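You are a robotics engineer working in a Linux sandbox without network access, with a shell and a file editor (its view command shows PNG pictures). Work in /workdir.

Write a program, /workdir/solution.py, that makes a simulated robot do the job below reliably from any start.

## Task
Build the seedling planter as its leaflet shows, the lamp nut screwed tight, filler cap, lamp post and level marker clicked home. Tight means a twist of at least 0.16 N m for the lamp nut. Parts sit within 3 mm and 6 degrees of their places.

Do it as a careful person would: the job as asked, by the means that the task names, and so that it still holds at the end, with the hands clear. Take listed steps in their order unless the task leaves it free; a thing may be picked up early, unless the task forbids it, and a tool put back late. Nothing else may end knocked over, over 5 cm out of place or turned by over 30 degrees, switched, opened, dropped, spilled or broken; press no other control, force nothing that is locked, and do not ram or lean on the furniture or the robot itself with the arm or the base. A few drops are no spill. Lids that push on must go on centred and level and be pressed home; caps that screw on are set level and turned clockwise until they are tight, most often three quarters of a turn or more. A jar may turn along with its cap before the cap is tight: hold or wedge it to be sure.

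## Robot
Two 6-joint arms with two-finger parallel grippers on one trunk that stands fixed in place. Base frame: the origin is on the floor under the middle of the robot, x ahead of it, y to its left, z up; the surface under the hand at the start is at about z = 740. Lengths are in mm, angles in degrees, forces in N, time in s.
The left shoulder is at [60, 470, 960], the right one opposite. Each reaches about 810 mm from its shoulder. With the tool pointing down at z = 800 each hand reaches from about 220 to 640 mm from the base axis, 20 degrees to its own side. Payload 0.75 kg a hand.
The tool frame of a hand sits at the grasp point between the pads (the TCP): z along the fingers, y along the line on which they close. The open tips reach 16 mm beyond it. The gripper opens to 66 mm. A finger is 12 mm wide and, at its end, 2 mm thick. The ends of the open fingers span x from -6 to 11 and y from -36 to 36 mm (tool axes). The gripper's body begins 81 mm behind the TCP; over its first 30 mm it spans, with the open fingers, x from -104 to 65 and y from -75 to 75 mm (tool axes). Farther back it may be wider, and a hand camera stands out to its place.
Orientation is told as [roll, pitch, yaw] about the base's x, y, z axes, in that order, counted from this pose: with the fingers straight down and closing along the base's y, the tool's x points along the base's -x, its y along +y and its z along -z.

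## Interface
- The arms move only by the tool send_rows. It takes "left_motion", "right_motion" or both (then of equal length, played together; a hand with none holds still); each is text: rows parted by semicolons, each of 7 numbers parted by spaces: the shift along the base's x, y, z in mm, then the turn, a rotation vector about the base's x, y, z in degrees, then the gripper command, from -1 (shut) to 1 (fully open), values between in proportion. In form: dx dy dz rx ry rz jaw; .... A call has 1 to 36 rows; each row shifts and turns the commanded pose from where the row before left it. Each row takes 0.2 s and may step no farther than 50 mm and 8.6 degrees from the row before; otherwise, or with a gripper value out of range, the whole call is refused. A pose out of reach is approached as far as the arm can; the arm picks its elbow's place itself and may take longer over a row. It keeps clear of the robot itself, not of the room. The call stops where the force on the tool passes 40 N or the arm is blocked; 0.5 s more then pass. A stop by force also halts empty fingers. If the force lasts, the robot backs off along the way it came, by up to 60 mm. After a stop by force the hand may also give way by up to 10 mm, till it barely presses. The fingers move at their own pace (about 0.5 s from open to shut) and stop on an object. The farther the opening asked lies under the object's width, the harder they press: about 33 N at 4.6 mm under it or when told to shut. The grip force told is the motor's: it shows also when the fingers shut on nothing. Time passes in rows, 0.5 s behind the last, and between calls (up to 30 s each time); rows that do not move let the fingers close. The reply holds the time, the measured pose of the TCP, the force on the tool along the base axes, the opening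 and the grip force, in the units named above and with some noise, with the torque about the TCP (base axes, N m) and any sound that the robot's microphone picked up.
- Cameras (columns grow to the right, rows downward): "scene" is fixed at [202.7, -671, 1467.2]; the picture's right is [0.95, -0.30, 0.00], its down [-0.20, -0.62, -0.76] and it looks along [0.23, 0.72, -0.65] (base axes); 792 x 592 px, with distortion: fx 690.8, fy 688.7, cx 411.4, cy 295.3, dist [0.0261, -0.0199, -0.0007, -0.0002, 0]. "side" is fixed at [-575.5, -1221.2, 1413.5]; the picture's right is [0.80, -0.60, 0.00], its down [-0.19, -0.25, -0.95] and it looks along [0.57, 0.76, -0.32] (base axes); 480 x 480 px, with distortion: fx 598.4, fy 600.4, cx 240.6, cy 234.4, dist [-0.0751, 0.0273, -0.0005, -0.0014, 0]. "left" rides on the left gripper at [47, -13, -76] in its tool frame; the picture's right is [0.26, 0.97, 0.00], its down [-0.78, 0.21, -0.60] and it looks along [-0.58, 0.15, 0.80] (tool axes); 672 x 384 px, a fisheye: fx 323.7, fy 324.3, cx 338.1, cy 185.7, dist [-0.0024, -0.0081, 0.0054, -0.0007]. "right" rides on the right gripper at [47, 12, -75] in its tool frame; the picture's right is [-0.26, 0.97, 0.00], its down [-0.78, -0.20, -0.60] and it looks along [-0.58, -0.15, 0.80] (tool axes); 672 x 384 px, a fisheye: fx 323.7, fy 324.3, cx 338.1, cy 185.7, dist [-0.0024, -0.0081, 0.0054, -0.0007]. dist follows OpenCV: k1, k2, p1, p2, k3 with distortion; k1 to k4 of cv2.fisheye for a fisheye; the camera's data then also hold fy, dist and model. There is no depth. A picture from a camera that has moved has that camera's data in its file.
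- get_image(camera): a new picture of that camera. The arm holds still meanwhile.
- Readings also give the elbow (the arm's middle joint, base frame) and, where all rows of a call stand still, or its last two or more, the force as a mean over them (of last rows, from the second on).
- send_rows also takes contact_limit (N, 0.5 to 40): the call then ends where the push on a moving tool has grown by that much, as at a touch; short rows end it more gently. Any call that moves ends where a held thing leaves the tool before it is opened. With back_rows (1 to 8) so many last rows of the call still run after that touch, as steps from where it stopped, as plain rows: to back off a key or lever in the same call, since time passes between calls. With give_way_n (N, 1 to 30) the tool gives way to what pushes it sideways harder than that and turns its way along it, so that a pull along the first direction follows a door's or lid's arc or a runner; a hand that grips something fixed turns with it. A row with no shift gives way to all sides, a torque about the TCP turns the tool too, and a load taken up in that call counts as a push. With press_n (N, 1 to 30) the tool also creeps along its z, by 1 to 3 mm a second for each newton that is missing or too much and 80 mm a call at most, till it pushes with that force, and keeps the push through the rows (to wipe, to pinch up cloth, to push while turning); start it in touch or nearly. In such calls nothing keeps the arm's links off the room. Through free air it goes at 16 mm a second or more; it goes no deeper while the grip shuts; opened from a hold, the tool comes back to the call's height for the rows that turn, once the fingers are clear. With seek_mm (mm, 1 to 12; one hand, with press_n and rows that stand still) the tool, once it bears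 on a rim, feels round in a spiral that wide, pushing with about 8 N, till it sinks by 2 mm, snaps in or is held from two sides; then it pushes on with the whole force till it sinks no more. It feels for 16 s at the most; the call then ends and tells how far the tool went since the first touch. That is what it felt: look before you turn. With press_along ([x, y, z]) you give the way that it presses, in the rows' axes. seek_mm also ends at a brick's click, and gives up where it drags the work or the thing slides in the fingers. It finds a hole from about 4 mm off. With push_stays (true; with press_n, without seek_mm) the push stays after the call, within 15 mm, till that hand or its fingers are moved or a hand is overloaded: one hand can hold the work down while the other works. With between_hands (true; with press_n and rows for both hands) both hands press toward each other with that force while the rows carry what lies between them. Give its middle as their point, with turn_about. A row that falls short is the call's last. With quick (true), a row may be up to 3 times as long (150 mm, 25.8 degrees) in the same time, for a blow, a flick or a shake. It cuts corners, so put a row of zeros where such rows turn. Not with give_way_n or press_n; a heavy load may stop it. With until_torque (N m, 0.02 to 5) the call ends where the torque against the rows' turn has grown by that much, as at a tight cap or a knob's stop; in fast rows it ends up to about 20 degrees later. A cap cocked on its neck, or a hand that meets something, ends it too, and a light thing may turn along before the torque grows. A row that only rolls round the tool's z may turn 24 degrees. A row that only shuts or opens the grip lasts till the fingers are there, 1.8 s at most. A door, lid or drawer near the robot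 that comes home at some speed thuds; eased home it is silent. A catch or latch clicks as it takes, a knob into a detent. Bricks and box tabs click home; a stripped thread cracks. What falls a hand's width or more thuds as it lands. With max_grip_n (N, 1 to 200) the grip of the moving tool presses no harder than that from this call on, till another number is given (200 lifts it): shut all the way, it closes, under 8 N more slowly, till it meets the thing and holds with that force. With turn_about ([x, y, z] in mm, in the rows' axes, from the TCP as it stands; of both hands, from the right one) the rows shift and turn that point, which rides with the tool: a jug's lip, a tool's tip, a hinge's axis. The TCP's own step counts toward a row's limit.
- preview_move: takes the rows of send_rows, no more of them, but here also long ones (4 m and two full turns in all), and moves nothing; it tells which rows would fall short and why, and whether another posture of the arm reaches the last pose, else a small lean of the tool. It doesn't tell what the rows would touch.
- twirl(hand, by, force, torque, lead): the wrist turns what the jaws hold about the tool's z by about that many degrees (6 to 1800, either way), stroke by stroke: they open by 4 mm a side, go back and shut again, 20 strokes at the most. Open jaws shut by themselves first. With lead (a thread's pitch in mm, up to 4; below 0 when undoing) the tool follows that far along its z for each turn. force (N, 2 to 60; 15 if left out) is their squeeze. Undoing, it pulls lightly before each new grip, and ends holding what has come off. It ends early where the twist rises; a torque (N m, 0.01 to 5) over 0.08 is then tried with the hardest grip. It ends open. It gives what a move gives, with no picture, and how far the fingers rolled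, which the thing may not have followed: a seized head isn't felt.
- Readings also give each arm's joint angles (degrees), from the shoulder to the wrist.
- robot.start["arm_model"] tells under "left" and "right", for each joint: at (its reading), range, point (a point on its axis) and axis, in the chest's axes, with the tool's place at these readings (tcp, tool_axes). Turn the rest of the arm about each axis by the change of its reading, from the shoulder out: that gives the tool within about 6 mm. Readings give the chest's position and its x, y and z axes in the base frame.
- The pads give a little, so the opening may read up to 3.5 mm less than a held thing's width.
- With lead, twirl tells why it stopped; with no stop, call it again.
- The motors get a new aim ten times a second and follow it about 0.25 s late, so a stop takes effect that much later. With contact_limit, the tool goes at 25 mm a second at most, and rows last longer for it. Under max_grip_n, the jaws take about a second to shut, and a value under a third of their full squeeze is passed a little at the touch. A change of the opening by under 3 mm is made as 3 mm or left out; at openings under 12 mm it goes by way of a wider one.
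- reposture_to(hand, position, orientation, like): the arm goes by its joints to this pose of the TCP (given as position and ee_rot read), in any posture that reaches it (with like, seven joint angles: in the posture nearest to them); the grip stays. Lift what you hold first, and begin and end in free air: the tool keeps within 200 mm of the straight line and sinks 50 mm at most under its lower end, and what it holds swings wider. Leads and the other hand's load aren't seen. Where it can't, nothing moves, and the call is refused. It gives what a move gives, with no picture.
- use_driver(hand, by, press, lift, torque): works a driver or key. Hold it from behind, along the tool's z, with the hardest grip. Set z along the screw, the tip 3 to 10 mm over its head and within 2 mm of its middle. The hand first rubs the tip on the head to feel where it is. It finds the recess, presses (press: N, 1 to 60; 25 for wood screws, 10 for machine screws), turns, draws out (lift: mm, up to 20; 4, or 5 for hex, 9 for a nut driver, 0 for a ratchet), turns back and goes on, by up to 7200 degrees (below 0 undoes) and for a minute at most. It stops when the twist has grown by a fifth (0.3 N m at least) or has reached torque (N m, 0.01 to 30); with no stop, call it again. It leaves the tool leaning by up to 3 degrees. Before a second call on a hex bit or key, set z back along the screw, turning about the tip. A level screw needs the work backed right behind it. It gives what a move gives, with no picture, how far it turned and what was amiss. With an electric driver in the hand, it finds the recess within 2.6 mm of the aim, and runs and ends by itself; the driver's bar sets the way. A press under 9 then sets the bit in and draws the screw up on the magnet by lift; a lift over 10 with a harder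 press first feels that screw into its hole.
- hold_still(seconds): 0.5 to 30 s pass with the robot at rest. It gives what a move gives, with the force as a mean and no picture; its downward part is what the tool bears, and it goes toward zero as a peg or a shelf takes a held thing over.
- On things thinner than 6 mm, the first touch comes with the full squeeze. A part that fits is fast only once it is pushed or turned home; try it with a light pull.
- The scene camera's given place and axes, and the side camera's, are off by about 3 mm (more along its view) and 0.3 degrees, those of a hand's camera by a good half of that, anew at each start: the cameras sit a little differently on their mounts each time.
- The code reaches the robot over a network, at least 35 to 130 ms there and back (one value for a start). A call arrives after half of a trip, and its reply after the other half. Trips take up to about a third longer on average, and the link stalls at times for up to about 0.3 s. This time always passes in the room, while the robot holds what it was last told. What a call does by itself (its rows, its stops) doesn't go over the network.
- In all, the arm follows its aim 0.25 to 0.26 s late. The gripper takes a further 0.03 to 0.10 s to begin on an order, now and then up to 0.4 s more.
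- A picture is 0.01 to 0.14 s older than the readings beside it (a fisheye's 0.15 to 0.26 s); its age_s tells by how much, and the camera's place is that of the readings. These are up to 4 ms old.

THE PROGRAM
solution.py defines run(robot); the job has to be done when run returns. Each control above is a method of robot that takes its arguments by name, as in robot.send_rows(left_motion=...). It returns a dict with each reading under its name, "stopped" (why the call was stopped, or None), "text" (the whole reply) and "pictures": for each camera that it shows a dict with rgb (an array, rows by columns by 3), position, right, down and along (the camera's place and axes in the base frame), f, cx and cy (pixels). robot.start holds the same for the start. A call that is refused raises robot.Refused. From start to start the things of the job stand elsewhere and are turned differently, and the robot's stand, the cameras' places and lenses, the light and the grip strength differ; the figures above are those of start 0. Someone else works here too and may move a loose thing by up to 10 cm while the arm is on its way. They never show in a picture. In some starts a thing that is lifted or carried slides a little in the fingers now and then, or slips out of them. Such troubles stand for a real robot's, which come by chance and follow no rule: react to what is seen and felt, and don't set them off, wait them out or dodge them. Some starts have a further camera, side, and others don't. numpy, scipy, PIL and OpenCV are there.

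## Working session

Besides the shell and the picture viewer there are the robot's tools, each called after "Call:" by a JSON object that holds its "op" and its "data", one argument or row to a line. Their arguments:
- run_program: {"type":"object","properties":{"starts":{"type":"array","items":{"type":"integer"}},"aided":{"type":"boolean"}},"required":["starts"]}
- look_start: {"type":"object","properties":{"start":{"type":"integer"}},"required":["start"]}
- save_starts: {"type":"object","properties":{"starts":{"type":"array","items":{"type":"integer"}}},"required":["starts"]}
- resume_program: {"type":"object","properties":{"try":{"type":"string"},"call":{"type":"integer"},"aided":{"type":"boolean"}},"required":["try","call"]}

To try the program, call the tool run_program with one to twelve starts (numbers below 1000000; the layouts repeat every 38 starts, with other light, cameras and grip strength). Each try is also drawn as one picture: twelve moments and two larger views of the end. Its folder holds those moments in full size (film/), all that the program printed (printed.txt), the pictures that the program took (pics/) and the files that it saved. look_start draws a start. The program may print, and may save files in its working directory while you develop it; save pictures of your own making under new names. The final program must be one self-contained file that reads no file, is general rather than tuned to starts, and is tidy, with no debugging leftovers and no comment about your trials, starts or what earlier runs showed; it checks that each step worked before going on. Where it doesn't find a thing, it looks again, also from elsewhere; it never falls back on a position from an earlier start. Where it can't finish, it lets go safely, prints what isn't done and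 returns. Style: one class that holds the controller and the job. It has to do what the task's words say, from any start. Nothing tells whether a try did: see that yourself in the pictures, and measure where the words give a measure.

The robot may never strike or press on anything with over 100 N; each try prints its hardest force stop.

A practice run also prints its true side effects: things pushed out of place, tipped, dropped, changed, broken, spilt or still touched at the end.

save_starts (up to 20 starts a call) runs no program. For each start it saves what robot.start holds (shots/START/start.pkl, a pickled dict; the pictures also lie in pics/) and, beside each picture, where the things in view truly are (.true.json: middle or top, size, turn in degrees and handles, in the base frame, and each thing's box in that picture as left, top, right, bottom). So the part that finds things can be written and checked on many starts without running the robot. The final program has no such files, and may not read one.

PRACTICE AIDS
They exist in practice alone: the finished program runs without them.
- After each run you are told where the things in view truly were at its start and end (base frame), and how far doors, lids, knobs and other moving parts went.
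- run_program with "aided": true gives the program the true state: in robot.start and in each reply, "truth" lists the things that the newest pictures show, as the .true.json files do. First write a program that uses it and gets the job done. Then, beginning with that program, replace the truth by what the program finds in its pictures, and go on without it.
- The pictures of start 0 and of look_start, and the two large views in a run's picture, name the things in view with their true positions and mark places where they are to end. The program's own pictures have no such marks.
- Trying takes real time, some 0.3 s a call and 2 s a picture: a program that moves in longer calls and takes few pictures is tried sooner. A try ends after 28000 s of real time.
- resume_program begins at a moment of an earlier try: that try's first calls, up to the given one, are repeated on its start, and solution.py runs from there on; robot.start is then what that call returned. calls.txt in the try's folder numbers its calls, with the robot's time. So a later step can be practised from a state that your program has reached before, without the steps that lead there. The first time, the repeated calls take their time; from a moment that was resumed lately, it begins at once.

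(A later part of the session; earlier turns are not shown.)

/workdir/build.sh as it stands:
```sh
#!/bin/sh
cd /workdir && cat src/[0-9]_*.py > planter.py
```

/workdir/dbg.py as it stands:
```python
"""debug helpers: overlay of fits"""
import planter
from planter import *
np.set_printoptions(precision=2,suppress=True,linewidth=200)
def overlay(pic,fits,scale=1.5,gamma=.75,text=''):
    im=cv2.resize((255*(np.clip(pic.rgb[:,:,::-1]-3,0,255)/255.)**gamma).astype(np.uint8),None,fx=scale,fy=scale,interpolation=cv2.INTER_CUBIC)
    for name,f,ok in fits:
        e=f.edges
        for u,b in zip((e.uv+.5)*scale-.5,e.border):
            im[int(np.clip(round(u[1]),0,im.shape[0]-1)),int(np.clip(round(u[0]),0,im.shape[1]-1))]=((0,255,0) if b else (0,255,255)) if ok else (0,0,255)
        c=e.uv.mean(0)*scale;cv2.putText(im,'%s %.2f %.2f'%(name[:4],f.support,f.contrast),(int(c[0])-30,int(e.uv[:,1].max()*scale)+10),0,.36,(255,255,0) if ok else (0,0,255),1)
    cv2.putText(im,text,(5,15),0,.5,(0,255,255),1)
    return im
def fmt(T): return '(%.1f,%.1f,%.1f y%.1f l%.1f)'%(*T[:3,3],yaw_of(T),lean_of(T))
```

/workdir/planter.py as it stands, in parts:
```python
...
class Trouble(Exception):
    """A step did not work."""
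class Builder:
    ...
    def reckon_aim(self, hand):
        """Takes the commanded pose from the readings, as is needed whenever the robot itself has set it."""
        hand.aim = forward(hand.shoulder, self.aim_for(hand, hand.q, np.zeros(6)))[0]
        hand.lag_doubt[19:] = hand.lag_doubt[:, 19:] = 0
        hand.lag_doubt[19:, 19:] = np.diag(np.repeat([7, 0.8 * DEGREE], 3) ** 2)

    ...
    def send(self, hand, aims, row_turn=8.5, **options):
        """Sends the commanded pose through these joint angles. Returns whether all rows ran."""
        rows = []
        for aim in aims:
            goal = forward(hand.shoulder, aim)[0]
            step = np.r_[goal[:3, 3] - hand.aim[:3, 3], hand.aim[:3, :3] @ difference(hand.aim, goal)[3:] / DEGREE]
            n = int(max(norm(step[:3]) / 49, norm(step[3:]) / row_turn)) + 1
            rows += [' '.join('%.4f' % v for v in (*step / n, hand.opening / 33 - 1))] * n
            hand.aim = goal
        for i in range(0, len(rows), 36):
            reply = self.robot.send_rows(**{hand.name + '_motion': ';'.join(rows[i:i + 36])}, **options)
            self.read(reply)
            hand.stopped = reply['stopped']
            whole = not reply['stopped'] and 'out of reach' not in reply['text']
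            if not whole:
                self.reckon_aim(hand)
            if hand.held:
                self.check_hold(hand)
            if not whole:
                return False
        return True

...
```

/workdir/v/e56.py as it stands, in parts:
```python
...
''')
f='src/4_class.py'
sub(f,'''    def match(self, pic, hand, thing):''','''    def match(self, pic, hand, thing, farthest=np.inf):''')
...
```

```bash
cd /workdir && sed -n 1,260p src/6_job.py
```

```text
    # ------------------------------------------------------------ handling

    def find(self, thing, first=None):
        """Looks for a thing where it last was, then all over the table, and closely wherever something like it shows.

        Once work has begun it may have been knocked over.
        """
        views = [] if thing.base is None else [(self.pose(thing)[:2, 3], far) for far in (250, 300, 330)]
        kin = [self.pose(t)[:2, 3] for t in self.all(thing.name) if t.base is not None] or [WORKPLACES[0][:2, 3]]
        views += [(spot, 280) for spot in SEARCH_SPOTS[norm(SEARCH_SPOTS - np.mean(kin, 0)).argsort()]]
        sights, followed = [], []
        while views:
            spot, far = views.pop(0)
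            hand = min(self.hands, key=lambda h: norm(h.shoulder[:2] - spot) - 80 * h.out)
            hand, first = first or hand, None
            hand.opening = 66
            sights.append(self.view(hand, np.r_[spot, TABLE + 20], far, [s for s in sights[-2:] if s is not None]))
            if sights[-1] is not None and self.look(hand, thing):
                return
            thing.lost = self.workplace is not None
            explained = followed + [apply(self.pose(t), t.model.middle) for t in self.things if t.known and not t.parent]
            hints = [hint for hint in thing.hints if all(norm(hint - place) > 25 for place in explained)]
            if hints and len(followed) < 6:
                followed.append(hints[-1])
                views[:0] = [(hints[-1][:2], far + thing.model.size) for far in (170, 200)]
        raise Trouble('the %s is not to be found' % thing.name)

    def find_missing(self, *things):
        for thing in things:
            if not thing.known:
                self.find(thing)

    def pick(self, thing, way):
        """Grips a thing by a planned way, aiming anew from just above it."""
        hand, planned, rest = way.hand, self.pose(thing), thing.rest
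        hand.opening = 66
        self.travel(hand, backed(planned @ way.grasp, HOVER))
        for _ in range(3):
            if not self.look(hand, thing):
                self.lose(thing)
                raise Trouble('the %s is not where it was' % thing.name)
            shift = difference(planned, self.pose(thing))
            if norm(shift[:3]) > 20 or norm(shift[3:]) > 15 * DEGREE or thing.rest is not rest:
                raise Trouble('the %s has been moved' % thing.name)
            above = backed(self.pose(thing) @ way.grasp, HOVER)
            if norm(difference(self.pose(hand), above)[:2]) < 6:
                break
            self.glide(hand, above)
        tool = self.pose(thing) @ way.grasp
        hand.opening = min(way.width + PICK_SPARE, 66)
        self.glide(hand, backed(tool, 22))
        self.glide(hand, backed(tool, 3), 8)
        self.settle(hand, tool, PINCH, 0.9)
        base = inverse(self.pose(hand)) @ self.pose(thing)
        self.grip(hand, 0, thing.kind.squeeze)
        if abs(hand.gap - way.width + 1.5) > 4:
            self.let_go(hand, way.width + PICK_SPARE)
            self.lose(thing)
            raise Trouble('the %s was missed' % thing.name)
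        base[1, 3] -= apply(base @ way.grasp, PINCH)[1]
        self.put(thing, hand, base, [1, 0.5, 1, 0.8, 1, 1.2])
        hand.held, hand.holds = thing, []

    def take(self, thing, way):
        """Grips a thing, lifts it clear, and sees how it sits in the fingers."""
        hand = way.hand
        self.pick(thing, way)
        self.note_load(hand, thing.model.size / 200)
        for tool in [pose @ inverse(thing.base) for pose in lifting(thing, self.pose(thing))]:
            self.glide(hand, tool, free=False)
        self.look(hand, thing)

    def let_go(self, hand, opening):
        """Opens the fingers and draws them back."""
        hand.held = None
        self.note_load(hand, 0)
        self.grip(hand, min(opening, 66))
        self.glide(hand, backed(self.pose(hand), 45), 14, free=False)

    def tool_for(self, hand, parent, seat, rise):
        """The tool's pose that holds its thing at a seat in the parent's frame, but higher by rise."""
        held = hand.held
        return self.pose(parent) @ lifted(seat, rise) @ inverse(held.base @ nudge(self.x[held.slot]))

    def miss(self, thing, parent, seat):
        """Where a thing is from its seat."""
        return difference(self.pose(parent) @ seat, self.pose(thing))

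    def set_down(self, hand, seat):
        """Sets the held thing down at a free seat on the table."""
        thing = hand.held
        self.travel(hand, self.tool_for(hand, None, seat, 20))
        self.look(hand, thing)
        self.glide(hand, self.tool_for(hand, None, seat, -1.5), 7, free=False)
        self.put_on_table(thing, self.pose(thing), thing.kind.parked, 2, 3)
        self.let_go(hand, hand.gap + PICK_SPARE)

    def park(self, thing, kept_clear, onward=None):
        """Moves a thing to a free seat, if need be one from which it is easily taken to its onward fitting."""
        start = self.pose(thing)
        least, how = self.easiest_shift(thing)
        yaws = yaw_of(start) + np.arange(0, 360 // thing.kind.fold, 45 if thing.model.size > 60 else 360)
        for seat in itertools.islice(self.free_seats(thing, thing.kind.parked, yaws, kept_clear), 60 * (least < np.inf)):
            if onward is None or self.plan(thing, seat, self.goal(onward), onward).cost < EASY:
                way = self.plan(thing, start, seat, how)
                if way.cost < least + 3:
                    self.take(thing, way)
                    self.set_down(way.hand, seat @ way.spin)
                    return True
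        return False

    def free_hand(self, hand):
        """Sets down what a hand holds."""
        thing = hand.held
        if thing.name == 'trough':
            self.put_on_table(thing, self.pose(thing), STANDING, 8, 5)
            return self.let_go(hand, 30)
        obstacles, as_held = self.obstacles(thing), frame(R=self.pose(thing)[:3, :3])
        for rest in (thing.kind.parked, lifted(as_held, -apply(as_held, thing.model.P)[:, 2].min())):
            options = []
            for seat in itertools.islice(self.free_seats(thing, rest, range(0, 360, 30)), 300):
                tool = self.tool_for(hand, None, seat, 0)
                options.append((self.strain(hand, tool, lifted(tool, 40)) + awkwardness(tool) + len(options) / 200, tool, seat))
            for cost, tool, seat in sorted(options, key=lambda option: option[0]):
                if cost < np.inf and self.grip_room(hand, tool, hand.gap, True, obstacles) > 2:
                    return self.set_down(hand, seat)
        raise Trouble('no place to set the %s down' % thing.name)

    # ------------------------------------------------------------ the trough

    def survey(self):
        """Finds the cameras' mounts and the parts, from scratch."""
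        self.x, self.P = 0 * self.x, self.prior.copy()
        for thing in self.things:
            thing.known, thing.vanished, thing.base = False, False, None
        for hand in self.hands:
            hand.mount = fit_mount(self.photograph(hand), hand.mount, hand.gap)
            self.look(hand)
        for hand, spots in zip(self.hands[::-1], SURVEY[::-1]):
            for spot in spots:
                if self.view(hand, np.r_[spot, TABLE + 20]) is not None:
                    self.look(hand)
        if self.the('trough').vanished:
            raise Trouble('the pictures do not agree on where the trough is')

    def find_all(self):
        """Seeks the parts not yet seen, and the leaflet, which stands behind the trough and is to be kept clear of."""
        self.find_missing(*self.things)
        leaflet, behind = self.new_thing('leaflet', LEAFLET), self.pose(self.the('trough'))[:3, 3] + [160, 0, 0]
        hand, sights = self.hands[0], []
        while len(sights) < 3 and not leaflet.known:
            sights.append(self.view(hand, behind - [130, 0, 0], 300, [s for s in sights if s is not None]))
            self.try_places(self.photograph(hand), hand, leaflet,
                            [(frame(behind + [x, y, 0]) @ LEAFLET_SLOPE, LEAFLET_SLOPE)
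                             for x in (-15, 15) for y in range(-90, 91, 30)], LEAFLET.sure, 0.4)
        self.fixtures.append(obstacle(leaflet.model, self.pose(leaflet) if leaflet.known else frame(behind) @ LEAFLET_SLOPE))
        self.fixtures.append(obstacle(shape(HOLDER), self.pose(self.the('post'))))
        self.floor, self.workplace = 0, max(WORKPLACES, key=lambda pose: min(self.trough_room(pose), 20))

    def trough_room(self, pose):
        """How clear of the large parts the trough would be at a pose."""
        P = self.the('trough').model.P
        P = apply(pose, P[P[:, 2] > 55][::3] * [1, 1, 0.2])
        return self.clearance(np.c_[P, 0 * P[:, 0]], self.obstacles(*[t for t in self.things if t.name not in ('deck', 'head')]))

    def trough_route(self, start, point, target):
        """The roomiest way to tow a point of the trough to a target."""
        first, last = apply(start, point)[:2], target[:2]
        share, routes = np.linspace(0, 1, int(norm(last - first) / 12) + 3)[1:, None], []
        for bow in (0, -0.06, 0.06, -0.12, 0.12, -0.18, 0.18):
            aside = 4 * bow * share * (1 - share) * (last - first)[::-1] * [-1, 1]
            route = towed(start, point, first + share * (last - first) + aside)
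            routes.append((sum(min(self.trough_room(T) - 14, 0) for T in route) - abs(bow), route))
        return max(routes, key=lambda entry: entry[0])[1]

    def clear_way(self, route):
        """Sets aside the small parts that the trough would meet on a route, and the nut if the post would stand by it."""
        for thing in self.things:
            corridor = [obstacle(self.the('trough').model, T) for T in route]
            if thing.name == 'nut':
                corridor.append(obstacle(ELBOW_ROOM, route[-1] @ upright(*SOCKET, 0)))
            foot = np.r_[self.pose(thing)[:2, 3], TABLE + 3, thing.model.hi[0]]
            if thing.model.size < 60 and not thing.parent and self.clearance(foot[None], corridor) < 18:
                if not thing.known:
                    self.find(thing)
                    raise Trouble('the %s has been moved' % thing.name)
                self.park(thing, corridor)

    def tow(self, grip, route):
        """Pinches the trough's wall and draws it along a route; the wrist follows its swing. Returns whether a hand could."""
        trough, best, (point, yaws, width) = self.the('trough'), Bag(cost=np.inf), grip
        if norm(difference(route[0], self.pose(trough))[:3]) > 10:
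            raise Trouble('the trough has been moved')
        obstacles = self.obstacles(trough)
        for hand, yaw, tilt in itertools.product(self.hands, yaws, TILTS[:7]):
            held = grasp(point, yaw, tilt)
            tools = [backed(route[0] @ held, HOVER)] + [T @ held for T in route[::4] + route[-1:]]
            cost = self.strain(hand, *tools) + (tilt / 25) ** 2
            if cost < best.cost and min(self.room(hand, tool, hand_balls(25), obstacles) for tool in tools) > 8:
                best = Bag(cost=cost, hand=hand, grasp=held, width=width)
        if best.cost == np.inf:
            return False
        hand = best.hand
        self.pick(trough, best)
        tools = [self.tool_for(hand, None, T, 0) for T in route]
        self.drive(hand, paced(hand.shoulder, np.array([self.joints(hand, tool) for tool in tools]), 25), free=False)
        blocked = hand.stopped
        if not blocked:
            self.drive(hand, [2 * self.joints(hand, tools[-1]) - hand.q], free=False)
        self.put_on_table(trough, self.pose(trough), STANDING, 8, 5)
        self.let_go(hand, 30)
        self.find(trough, hand)
        if blocked:
            raise Trouble('the trough is held up')
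        return True

    def fetch_trough(self, tolerance=12):
        """Tows the trough, end by end, to where both arms reach all of it; from too far off, by its side at first."""
        trough = self.the('trough')
        *ends, side = trough.kind.grips
        for _ in range(7):
            self.find_missing(trough)
            start = self.pose(trough)
            tows = []
            for grip in ends:
                here, target = tows[-1][1][-1] if tows else start, apply(self.workplace, grip[0])
                if norm(apply(here, grip[0]) - target) > tolerance:
                    tows.append((grip, self.trough_route(here, grip[0], target)))
            if not tows:
                return
            self.clear_way([start] + [T for _, route in tows for T in route])
            if not self.tow(*tows[0]):
                nearer = apply(start, side[0]) + 80 * unit(self.workplace[:3, 3] - start[:3, 3])
                route = self.trough_route(start, side[0], nearer)
                self.clear_way(route)
                if not self.tow(side, route):
                    raise Trouble('no way to tow the trough')

    # ------------------------------------------------------------ fitting parts

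    def goal(self, how):
        return self.pose(self.the(how.parent)) @ how.seat

    def guides(self, parent):
        """A parent, and the large parts that are fitted to it and so show where it is."""
        return [parent] + [t for t in self.things if t.parent is parent and t.done and t.model.size > 100]

    def aim_held(self, hand, parent):
        """Looks at the held thing, which may have slid in the fingers, and at what it is to go into."""
        self.look(hand, hand.held, *self.guides(parent))
        if not any(guide.seen for guide in self.guides(parent)):
            raise Trouble('the %s is not seen' % parent.name)

    def bear(self, hand, stages):
        """Moves the held thing through stages of (true pose, force at its foot, rows); the joints' give makes the force."""
        held, path, q = hand.held, [], hand.q
        in_tool = held.base @ nudge(self.x[held.slot])
        for pose, force, rows in stages:
            goal = self.joints(hand, pose @ inverse(in_tool))
            tool, points, axes = forward(hand.shoulder, goal)
```

```bash
cd /workdir && sed -n 260,500p src/6_job.py; cat dev_solution.py; cat v/dry.py
```

```text
            tool, points, axes = forward(hand.shoulder, goal)
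            goal = goal + COMPLIANCE * torques(points, axes, (tool @ in_tool)[:3, 3], force)
            path += list(np.linspace(q, goal, rows + 1)[1:])
            q = goal
        return self.drive(hand, path, free=False)

    def lead_in(self, hand, parent, seat, how, attempt):
        """Starts the held thing in its seat. If it is to lean, one side dips in first and feels its way to the wall.

        Each attempt takes another side; a thing that goes in level is then aimed a little toward that side.
        """
        thing, foot = hand.held, hand.held.model.lo[2] * UP
        balls, obstacles = hand_balls(hand.gap), self.obstacles(thing)
        slack = -np.sign(how.reach) * how.slack if how.lean else 1.3 * (attempt > 0)

        def leaning(side, shift, rise, share=1.0):
            tipped = frame(shift * side + rise * UP + foot, turn(share * how.lean * np.cross(UP, side))) @ frame(-foot)
            return seat @ frame(how.entry * UP) @ tipped

        def cost(side):
            tool = self.tool_for(hand, parent, leaning(side, slack, 0), 0)
            return self.strain(hand, tool) + max(6 - self.room(hand, tool, balls, obstacles), 0)

        sides = sorted(((cost(side), side) for side in np.c_[unit(QUADRANTS), np.zeros(4)]), key=lambda entry: entry[0])
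        if sides[0][0] > 14:
            raise Trouble('the %s sits badly in the fingers' % thing.name)
        sides = [side for rating, side in sides if rating < sides[0][0] + 4]
        side = sides[attempt % len(sides)]
        above = self.tool_for(hand, parent, leaning(side, slack, abs(how.reach) * how.lean + 4), 0)
        self.glide(hand, above, 8)
        self.settle(hand, above, apply(inverse(self.pose(hand)) @ self.pose(thing), foot), 0.9)
        place = self.pose(parent)
        toward = np.sign(how.reach) * (place @ seat)[:3, :3] @ side
        stages = [(leaning(side, slack, 0), -2 * UP, 3), (leaning(side, 0, 0), 3 * toward - 2 * UP, 4),
                  (leaning(side, 0, -2, 0.6), 2 * toward - 2 * UP, 2), (leaning(side, 0, -4, 0), -2 * UP, 3)]
        if not how.lean:
            stages = [(leaning(side, slack, -5), -1.5 * UP, 4)]
        self.bear(hand, [(place @ pose, force, rows) for pose, force, rows in stages])

    def push(self, hand, force):
        """Presses the held thing straight down, harder and harder up to about that force, until it snaps in."""
        pose = self.pose(hand.held)
        for share in np.linspace(0.2, 1, 6):
            if self.snaps or not self.bear(hand, [(pose, -share * force * UP, 1)]):
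                break
        self.bear(hand, [(self.pose(hand.held), 0 * UP, 1)])

    def insert(self, hand, parent, seat, how):
        """Lowers the held thing into its seat and clicks it home; where it lands on the rim, it is lifted and aimed anew."""
        thing = hand.held
        self.snaps = 0
        for attempt in range(5):
            self.travel(hand, self.tool_for(hand, parent, seat, how.entry + STAGE))
            self.aim_held(hand, parent)
            self.lead_in(hand, parent, seat, how, attempt)
            self.look(hand, thing, *self.guides(parent))
            miss = self.miss(thing, parent, seat)
            if not self.snaps and (miss[2] > how.entry - 2 or norm(miss[3:5]) > 6 * DEGREE):
                continue
            if not self.snaps:
                goal, down = self.pose(parent) @ lifted(seat, thing.kind.drop), -1.5 * UP * (not thing.kind.drop)
                shakes = [*np.c_[QUADRANTS[[0, 1, 3, 2]], -np.ones(4)] * how.shake, 0] if how.shake else []
                self.bear(hand, [(goal, down, 4)] + [(goal, down + shake, 2) for shake in shakes])
            if how.force:
                self.push(hand, how.force)
            if self.snaps if how.force else self.miss(thing, parent, seat)[2] < thing.kind.drop + 0.35 * how.entry + 1.8:
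                return
        raise Trouble('the %s does not go in' % thing.name)

    def put_in_seat(self, thing, how):
        self.put(thing, self.the(how.parent), how.seat, [0.8, 0.8, 0.8, 1.2, 1.2, 1.2 * (thing.kind.fold < 24)])

    def check_seat(self, hand, thing, how):
        """Sees that a thing sits in its seat; if in doubt, from another side too."""
        parent, sights = thing.parent, [self.pose(hand)[:3, 2]]
        for again, least in ((True, 0.62), (False, 0.56)):
            self.look(hand, thing, *self.guides(parent))
            miss = self.miss(thing, parent, how.seat)
            if self.snaps if how.force else thing.seen > least and ((norm(miss[:3]), norm(miss[3:5])) < how.play).all():
                return
            if again:
                hand.opening = 66
                self.view(hand, apply(self.pose(thing), thing.model.middle), 170, sights)
                self.put_in_seat(thing, how)
        if not thing.seen:
            self.lose(thing)
        raise Trouble('the %s does not sit in its place' % thing.name)

    def make_handy(self, thing, how):
        """Brings a thing nearer, or else sets aside the neighbour that keeps the hand from it. Returns whether either went."""
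        if self.park(thing, [], how):
            return True
        start = self.pose(thing)
        around = [obstacle(ELBOW_ROOM, upright(*start[:2, 3]))]
        loose = [t for t in self.things if t is not thing and not t.parent and t.name != 'trough']
        for other in sorted(loose, key=lambda t: norm(self.pose(t)[:3, 3] - start[:3, 3]))[:3]:
            if self.easiest_shift(thing, other)[0] < np.inf:
                if not other.known:
                    self.find(other)
                    return True
                if self.park(other, around, FITTINGS['post'][0] if other.name == 'post' else None):
                    return True
        return False

    def choose(self, name, how):
        """The loose part of that name that is best taken to its seat next, and the way to do it."""
        for moves in range(4):
            loose, options = [t for t in self.all(name) if not t.done], []
            self.find_missing(self.the('trough'), *loose)
            loose.sort(key=lambda t: min(norm(h.shoulder - self.pose(t)[:3, 3]) for h in self.hands))
            for thing in [t for t in loose if t.parent] or loose:
                options.append((thing, self.plan(thing, self.pose(thing), self.goal(how), how)))
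                if options[-1][1].cost < EASY:
                    return options[-1]
            thing, way = min(options, key=lambda option: option[1].cost)
            if moves == 3 or way.cost < EASY + 3 * moves or not self.make_handy(thing, how):
                break
        if way.cost == np.inf:
            raise Trouble('no way to carry the %s' % name)
        return thing, way

    def confirm(self, name, number):
        """Sees that a part which may have been jostled is still in its seat; an empty seat is filled anew."""
        thing = next((t for t in self.all(name) if t.done and t.number == number), None)
        if thing is None:
            self.fit_in(name, number)
        elif self.jostled:
            hand, thing.done = max(self.hands, key=lambda hand: hand.out), False
            hand.opening = 66
            self.view(hand, apply(self.pose(thing), thing.model.middle), 190)
            self.check_seat(hand, thing, FITTINGS[name][number])
            thing.done, self.jostled = True, False

    def fit_in(self, name, number):
        """Takes a part from where it is to the seat of that number."""
        how = FITTINGS[name][number]
        loose = [t for t in self.all(name) if not t.done]
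        self.find_missing(*loose)
        if name in BENEATH and all(norm(difference(self.goal(how), self.pose(t))[:2]) > 35 for t in loose):
            self.confirm(BENEATH[name], number)
        if not self.the('deck').parent:
            self.fetch_trough(35)
        thing, way = self.choose(name, how)
        hand, parent = way.hand, self.the(how.parent)
        self.take(thing, way)
        self.jostled = True
        try:
            self.insert(hand, parent, how.seat @ way.spin, how)
        except Trouble:
            # A part that slips out right above its seat may well have dropped into it.
            if hand.held or norm(self.miss(thing, parent, how.seat)[:2]) > 12:
                raise
        self.put_in_seat(thing, how)
        self.let_go(hand, way.width + PLACE_SPARE)
        self.check_seat(hand, thing, how)
        thing.done, thing.number, self.jostled = True, number, False

    def wind(self, hand):
        """Turns the gripped nut clockwise through one stroke, and in small steps once it resists. Returns whether it is tight."""
        twists = [0, 0]
        while hand.q[5] < STROKE - 12 * DEGREE and len(twists) < 40:
            if max(twists[-2:]) < 0.12:
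                self.roll(hand, STROKE - 8 * DEGREE, until_torque=0.08)
            self.roll(hand, hand.q[5] + 8 * DEGREE)
            twists.append(hand.twist)
            if np.mean(twists[-2:]) > TIGHT:
                return True
        return False

    def tighten(self):
        """Screws the lamp nut down, stroke by stroke, until it is tight on the lamp head."""
        nut, head = self.the('nut'), self.the('head')

        def centred(hand):
            tool = frame(apply(self.pose(nut), 20.5 * UP), self.pose(nut.parent)[:3, :3]) @ pointing(0, 0)
            return tool @ frame(R=turn((0, 0, hand.q[5] - self.joints(hand, tool)[5])))

        hand = min(self.hands, key=lambda hand: self.strain(hand, centred(hand)))
        hand.opening = 46
        self.travel(hand, backed(centred(hand), 25))
        for _ in range(14):
            self.roll(hand, -STROKE)
            self.put(nut, nut.parent, frame(self.miss(nut, nut.parent, STANDING)[2] * UP), [0.4, 0.4, 1.5, 0.5, 0.5, 0])
            if not self.look(hand, nut, head) and not nut.seen:
                raise Trouble('the nut is not seen on the post')
            self.settle(hand, centred(hand), PINCH, 0.8)
            self.grip(hand, 0)
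            tight = hand.gap > 24 and self.wind(hand) and hand.gap > 24
            self.grip(hand, 46)
            if tight:
                self.let_go(hand, 46)
                self.loosen(head, [0.3, 0.3, 0.3, 2, 2, 2])
                self.loosen(nut, [0, 0, 1.5, 0, 0, 0])
                self.look(hand, nut, head)
                if self.miss(nut, head, frame(head.model.hi[2] * UP))[2] > 3:
                    raise Trouble('the nut binds above the lamp head')
                return
        raise Trouble('the nut does not get tight')

    # ------------------------------------------------------------ the job

    def insist(self, step, *arguments):
        """Does a step; after a trouble the hands are freed, and it is tried again."""
        for tries_left in range(5, -1, -1):
            try:
                for hand in self.hands:
                    if hand.held:
                        self.free_hand(hand)
                return step(*arguments)
            except Trouble as trouble:
                print('Trouble: %s.' % trouble)
                if not tries_left:
                    raise

    def withdraw(self):
        """Lets go of all, and takes the hands clear."""
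        for hand in sorted(self.hands, key=lambda hand: not hand.out):
            try:
                self.insist(self.rest, hand)
            except Trouble:
                print('The %s hand could not be taken clear.' % hand.name)

    def build(self):
        steps = [('look over the table', self.survey), ('find the parts', self.find_all), ('fetch the trough', self.fetch_trough),
                 *[('fit the ' + name, self.fit_in, name, number) for name in FITTINGS for number in range(KINDS[name].count)],
                 ('tighten the nut', self.tighten)]
        try:
            while steps:
                self.insist(*steps[0][1:])
                del steps[0]
            print('The planter is built.')
        except Trouble:
            print('Not done: %s.' % ', '.join(step[0] for step in steps))
        self.withdraw()


def run(robot):
    Builder(robot).build()
import sys;sys.path.insert(0,'/workdir')
from devrun import *
def run(robot):
    out=sys.stdout;sys.stdout=open('dev.txt','w')
    try:
        b=begin(robot)
        guard(b,b.build)
    finally:
        sys.stdout.close();sys.stdout=out
        print(''.join(l[:100] for l in open('dev.txt') if l.startswith(('Trouble','The ','Not done','Traceback')))[-500:])
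"""kinematic dry run: dry.py [-v] layouts..."""
import sys;sys.path.insert(0,'/workdir')
from dbg import *
import pickle,time,traceback,os
PO=pickle.load(open('/workdir/v/poses.pkl','rb'))
LEAF={0:(724,150),1:(724,70),2:(730,40),3:(741,68),6:(722,30),10:(720,-5),13:(717,42),14:(712,-35),15:(730,-15),17:(741,38),18:(731,55),22:(726,38),30:(718,-22),33:(730,55)}
def layout(k):
    P=dict(PO[k]);P['post']=[upright(686,-296 if k else -194)]
    if 'nut' in P and P['nut'][0][1,3]>0: del P['nut']
    for n in('cap','nut'):
        j=k
        while n not in P:
            j=(j+1)%38;c=PO[j].get(n)
            if c and c[0][1,3]<200 and min(distance(KINDS[m].model.parts,apply(inverse(T),c[0][:3,3]+[0,0,9])[None])[0] for m in P for T in P[m])>45: P[n]=c
    return P
class R:
    def __init__(s,st): s.start=st
class Dry(Builder):
    def __init__(s,k,v):
        super().__init__(R(pickle.load(open('/workdir/shots/%d/start.pkl'%k,'rb'))));s.v=v;s.t=0;s.pics=0;s.notes=[];s.worst=99;s.parks=0
        for n,Ts in layout(k).items():
            for t,T in zip(s.all(n),Ts): s.put(t,None,T,[0]*6)
        s.floor=0;tr=s.pose(s.the('trough'));s.fixtures.append(obstacle(LEAFLET.model,upright(*LEAF.get(k,(tr[0,3]+140,tr[1,3])))@LEAFLET_SLOPE))
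        s.fixtures.append(obstacle(shape(HOLDER), s.pose(s.the('post'))))
        s.workplace=max(WORKPLACES, key=lambda pose: min(s.trough_room(pose), 20))
        for h,o in zip(s.hands,(2.5,2.5)): s.x[h.slot.start+4]=o*DEGREE
        if os.environ.get('E'):
            for h in s.hands: i=h.slot.start;s.x[i+1]=0;s.x[i+3]=-3*DEGREE;s.x[i+4]=0;s.x[i+12]=-float(os.environ['E']);s.x[i+14]=1.5
    def survey(s): pass
    def find_all(s): pass
    def send(s,h,aims,*a,**k): s.t+=.2*len(aims)+.6;return True
    def roll(s,h,a,**k):
        if k and getattr(s,'turned',0)>38: a=h.q[5]
        s.t+=.2*abs(a-h.q[5])/.35+1;s.turned=getattr(s,'turned',0)+max(a-h.q[5],0);h.q=np.r_[h.q[:5],a];h.twist=.35*(s.turned>38)
    def drive(s,h,path,free=True,**k):
        s.t+=.2*len(path)+1;h.q=np.array(path[-1])
        if min(q[4] for q in path)<5*DEGREE or max(q[1] for q in path)>69.8*DEGREE or max(abs(q[5]) for q in path)>178*DEGREE: s.notes.append('LIMIT')
        return True
    def bear(s,h,st): return super().bear(h,[(p,0*f,r) for p,f,r in st])
    def grip(s,h,o,*a): h.opening=o;h.gap=max(o,getattr(s,'w',0)-1);s.t+=1.2
    def look(s,h,*w,**k):
        s.pics+=1
        for t in w:
            t.seen=True
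            if t.name=='nut' and t.done: t.base=frame((0,0,178))
        return True
    def push(s,h,*a): s.t+=3;s.snaps=1
    def insist(s,f,*a): return f(*a)
    def set_down(s,h,*a): s.notes[-1]+='P';return super().set_down(h,*a)
    def pick(s,t,w):
        s.w=w.width;T=s.pose(t)@w.grasp;tilt=(180-lean_of(w.grasp))*np.sign(-w.grasp[2,0])
        if s.v: print('PICK',t.name,fmt(s.pose(t)),w.hand.name,'cost %.1f tilt %.0f'%(w.cost,tilt),(s.joints(w.hand,T)/DEGREE).round(0))
        s.notes.append('%s%s%.0f/%.0f'%(t.name[:3],w.hand.name[0].upper(),w.cost,tilt));return super().pick(t,w)
    def let_go(s,h,o):
        if s.v and h.held: print('   drop',fmt(s.pose(h.held)),(h.q/DEGREE).round(0))
        return super().let_go(h,o)
    def job(s):
        s.fetch_trough()
        for n,fs in FITTINGS.items():
            for k in range(len(fs)): s.fit_in(n,k)
        s.tighten();s.withdraw()
def one(a):
    k,v=a;b=Dry(k,v);t=time.time()
    try: b.job()
    except Exception as e:
        b.notes.append('\n   FAIL '+(repr(e) if isinstance(e,Trouble) and not v else traceback.format_exc()))
    return '%d t=%d pics=%d cpu=%.0f %s'%(k,b.t,b.pics,time.time()-t,' '.join(n for n in b.notes if v or not n.endswith(('0/0','0/10','0/-10'))))
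if __name__=='__main__':
    v='-v' in sys.argv;ks=[int(a) for a in sys.argv[1:] if a!='-v'] or range(38)
    import multiprocessing as mp
    for r in (map if v else mp.Pool(2).imap)(one,[(k,v) for k in ks]): print(r,flush=True)
```

```bash
cd /workdir && cat > v/e58.py <<'EOF'
from v.sub import sub
sub('src/4_class.py','''            reply = self.robot.send_rows(**{hand.name + '_motion': ';'.join(rows[i:i + 36])}, **options)
''','''            try:
                reply = self.robot.send_rows(**{hand.name + '_motion': ';'.join(rows[i:i + 36])}, **options)
            except self.robot.Refused as refusal:
                self.reckon_aim(hand)
                raise Trouble('a move of the %s hand was refused (%s)' % (hand.name, refusal))
''')
sub('src/6_job.py','''        """Seeks the parts not yet seen, and the leaflet, which stands behind the trough and is to be kept clear of."""
''','''        """Seeks the parts not yet seen, and notes what is to be kept clear of: the post's holder, and the leaflet.

        The leaflet stands behind the trough; where its edges are not made out, the room behind the trough is avoided.
        """
''')
EOF
PYTHONPATH=. python v/e58.py && ./build.sh && awk '{ if (length($0)>125) print FILENAME": "FNR": "length($0) }' planter.py | wc -l; awk '{ if (length($0)>130) print FILENAME": "FNR": "length($0) }' planter.py; cat devrun.py | head -80; OMP_NUM_THREADS=1 python v/dry.py 3 11
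```

```text
19
planter.py: 773: 134
"""dev wrapper: logs, overlays, checkpoints"""
import sys,os,json,pickle,time,traceback,importlib
sys.path.insert(0,'/workdir')
from dbg import *
class Rob:
    def __init__(s,robot,n=0): s.r=robot;s.start=robot.start;s.n=n;s.log=[];s.last=robot.start;s.Refused=robot.Refused;s.truth=robot.start.get('truth')
    def __getattr__(s,name):
        f=getattr(s.r,name)
        def g(**kw):
            t=time.time();r=f(**kw);s.n+=1
            if 'time_s' in r: s.last=r
            if r.get('truth'): s.truth=r['truth']
            s.log.append(dict(n=s.n,name=name,kw=kw,r={k:v for k,v in r.items() if k!='pictures'},dt=time.time()-t,pic={c:{k:v for k,v in p.items() if k!='rgb'} for c,p in r.get('pictures',{}).items()}))
            extra=[l for l in r.get('text','').split('\n') if l and not l.startswith(('time_s','left_','right_','chest','stops so far','stopped in row')) and 'joints allow' not in l] if name!='get_image' else []
            if r.get('stopped') or extra: print('   #%d'%s.n,name,'STOP' if r.get('stopped') else '',r.get('stopped') or '',extra)
            return r
        return g
D6=np.array([1,1,1,DEGREE,DEGREE,DEGREE])
class Dev(Builder):
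    verbose=2;depth=0
    def say(s,*a): print('#%d'%s.robot.n,*a,flush=True)
    def photograph(s,h): s.pic=super().photograph(h);s.fits=[];return s.pic
    def match(s,pic,h,t,*a):
        f=super().match(pic,h,t,*a)
        if f: s.fits.append([t.name,f,False]);f.t=t
        return f
    def absorb(s,h,t,f):
        for e in s.fits:
            if e[1] is f: e[2]=True
        super().absorb(h,t,f)
    def look(s,h,*w,**k):
        was={id(t):s.pose(t) for t in w if t.base is not None};known=[t.known for t in s.things]
        ok=super().look(h,*w,**k);os.makedirs('ov',exist_ok=True)
        fits=[e for e in s.fits if e[2] or e[1].support>.45 or e[0] in [t.name for t in w]]
        cv2.imwrite('ov/%03d.jpg'%s.robot.n,overlay(s.pic,fits,text=str(s.robot.n)),[cv2.IMWRITE_JPEG_QUALITY,92])
        q={}
        for n,f,o in s.fits:
            if o or id(f.t) not in q: q[id(f.t)]='%.2f/%.2f/%d'%(f.support,f.contrast,f.count)
        s.say(' look',h.name[0],' '.join('%s%s[%s] d=%s'%('' if t.seen else '!',t.name,q.get(id(t),''),(difference(was[id(t)],s.pose(t))/D6).round(1) if id(t) in was and t.base is not None else '') for t in w),
              *[('+' if t.known else 'LOST ')+t.name+('(%.0f,%.0f)[%s]'%(*s.pose(t)[:2,3],q.get(id(t),''))) for t,k in zip(s.things,known) if k!=t.known])
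        s.dump('ov/%03d.pkl'%s.robot.n,h=h.name)
        return ok
    def drive(s,h,path,free=True,**k):
        q0=h.q;r=super().drive(h,path,free,**k)
        e=forward(h.shoulder,h.q)[0][:3,3]-forward(h.shoulder,path[-1])[0][:3,3]
        if s.verbose>1: s.say('   drive',h.name[0],len(path),'mv',((path[-1]-q0)/DEGREE).round(1),'err',((h.q-path[-1])/DEGREE).round(2),'tcp',e.round(1),'' if free else 'C F%s gap %s'%(s.F,h.gap))
        return r
    def grip(s,h,o,*a): super().grip(h,o,*a);s.say(' grip %.0f'%o,'gap',h.gap,'F',s.robot.last[h.name+'_grip_force'])
    def roll(s,h,a,**k): super().roll(h,a,**k);s.say('   roll to %.0f at %.1f twist %.2f gap %.1f z %.1f'%(a/DEGREE,h.q[5]/DEGREE,h.twist,h.gap,s.pose(h)[2,3]),h.stopped or '')
    def pick(s,t,w):
        T=s.pose(t)@w.grasp;s.say('PICK',t.name,fmt(s.pose(t)),w.hand.name,'cost %.1f tilt %.0f'%(w.cost,180-lean_of(T)),(s.joints(w.hand,T)/DEGREE).round(0));return super().pick(t,w)
    def find(s,t,*a):
        try: return super().find(t,*a)
        except Trouble as e:
            if 'not to be found' in str(e): raise RuntimeError(str(e))
            raise
    def set_down(s,h,seat): s.say('SET DOWN',h.held.name,fmt(seat));return super().set_down(h,seat)
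    def miss(s,t,p,seat):
        m=super().miss(t,p,seat);s.say(' miss',t.name,(m/D6).round(1));return m
    def send(s,h,aims,*a,**k):
        try: return super().send(h,aims,*a,**k)
        finally:
            s.F=s.robot.last[h.name+'_contact_force'];s.Tq=s.robot.last[h.name+'_ft_torque']
    def insist(s,step,*a):
        if step.__name__!='rest': s.checkpoint('%s %s'%(step.__name__,a[0] if a else ''))
        return super().insist(step,*a)
    def dump(s,path,**k):
        class P(pickle.Pickler):
            def persistent_id(p,o): return 'grain' if isinstance(o,np.ndarray) and o.ndim==3 and o.shape[0]>300 else NAMED.get(id(o))
        P(open(path,'wb')).dump(dict(n=s.robot.n,state={k:v for k,v in s.__dict__.items() if k not in('robot','pic','fits')},**k))
    def checkpoint(s,tag):
        s.dump('ck_%03d.pkl'%s.robot.n,tag=tag);s.say('CHECKPOINT',tag,'t=%.0f'%s.robot.last['time_s'],'real %.0f'%(time.time()-T0))
    def show(s):
        print('; '.join(t.name+fmt(s.pose(t)) for t in s.things if t.base is not None))
        for h in s.hands: x=s.x[h.slot];print(h.name,'off',x[:6]/DEGREE,'sag',x[6:12]/DEGREE,'shift',x[12:15],'lag',(h.lag[:12]/DEGREE).round(2))
    def resume(s):
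        steps=[(s.fetch_trough,)]*(not s.the('pump').done)
        for n,fs in FITTINGS.items(): steps+=[(s.fit_in,n,k) for k in range(sum(t.done for t in s.all(n)),len(fs))]
        return steps+[(s.tighten,)]
OBJ={**{'k:'+n:k for n,k in KINDS.items()},**{'m:'+n:k.model for n,k in KINDS.items()},**{'s:'+n:k.standing for n,k in KINDS.items()},'bare':KINDS['post'].model,'holder':shape(HOLDER),'leaf':LEAFLET.model,'standing':STANDING,'grain':np.zeros((384,672,2),np.float32)}
3 t=826 pics=129 cpu=29 pumL2/20P floL0/0P capL0/-10P marR0/0P pumL2/-20 capR1/-20 potL4/-45 domR1/-20 posR1/-30P domR3/-38
11 t=792 pics=126 cpu=29 pumL0/0P floL0/0P capL0/-10P marL0/0P troR1/20 capR1/-20 domR1/-20 domR6/-45 posR2/-38
```

```bash
cd /workdir && sed -n 773p planter.py && cp planter.py solution.py && cp planter.py v/planter_q1.py
```

```text
SURVEY = [[(450, 90), (570, 70), (540, 280), (690, 430), (430, 450)], [(450, -40), (570, -30), (540, -210), (690, -320), (420, -330)]]
```

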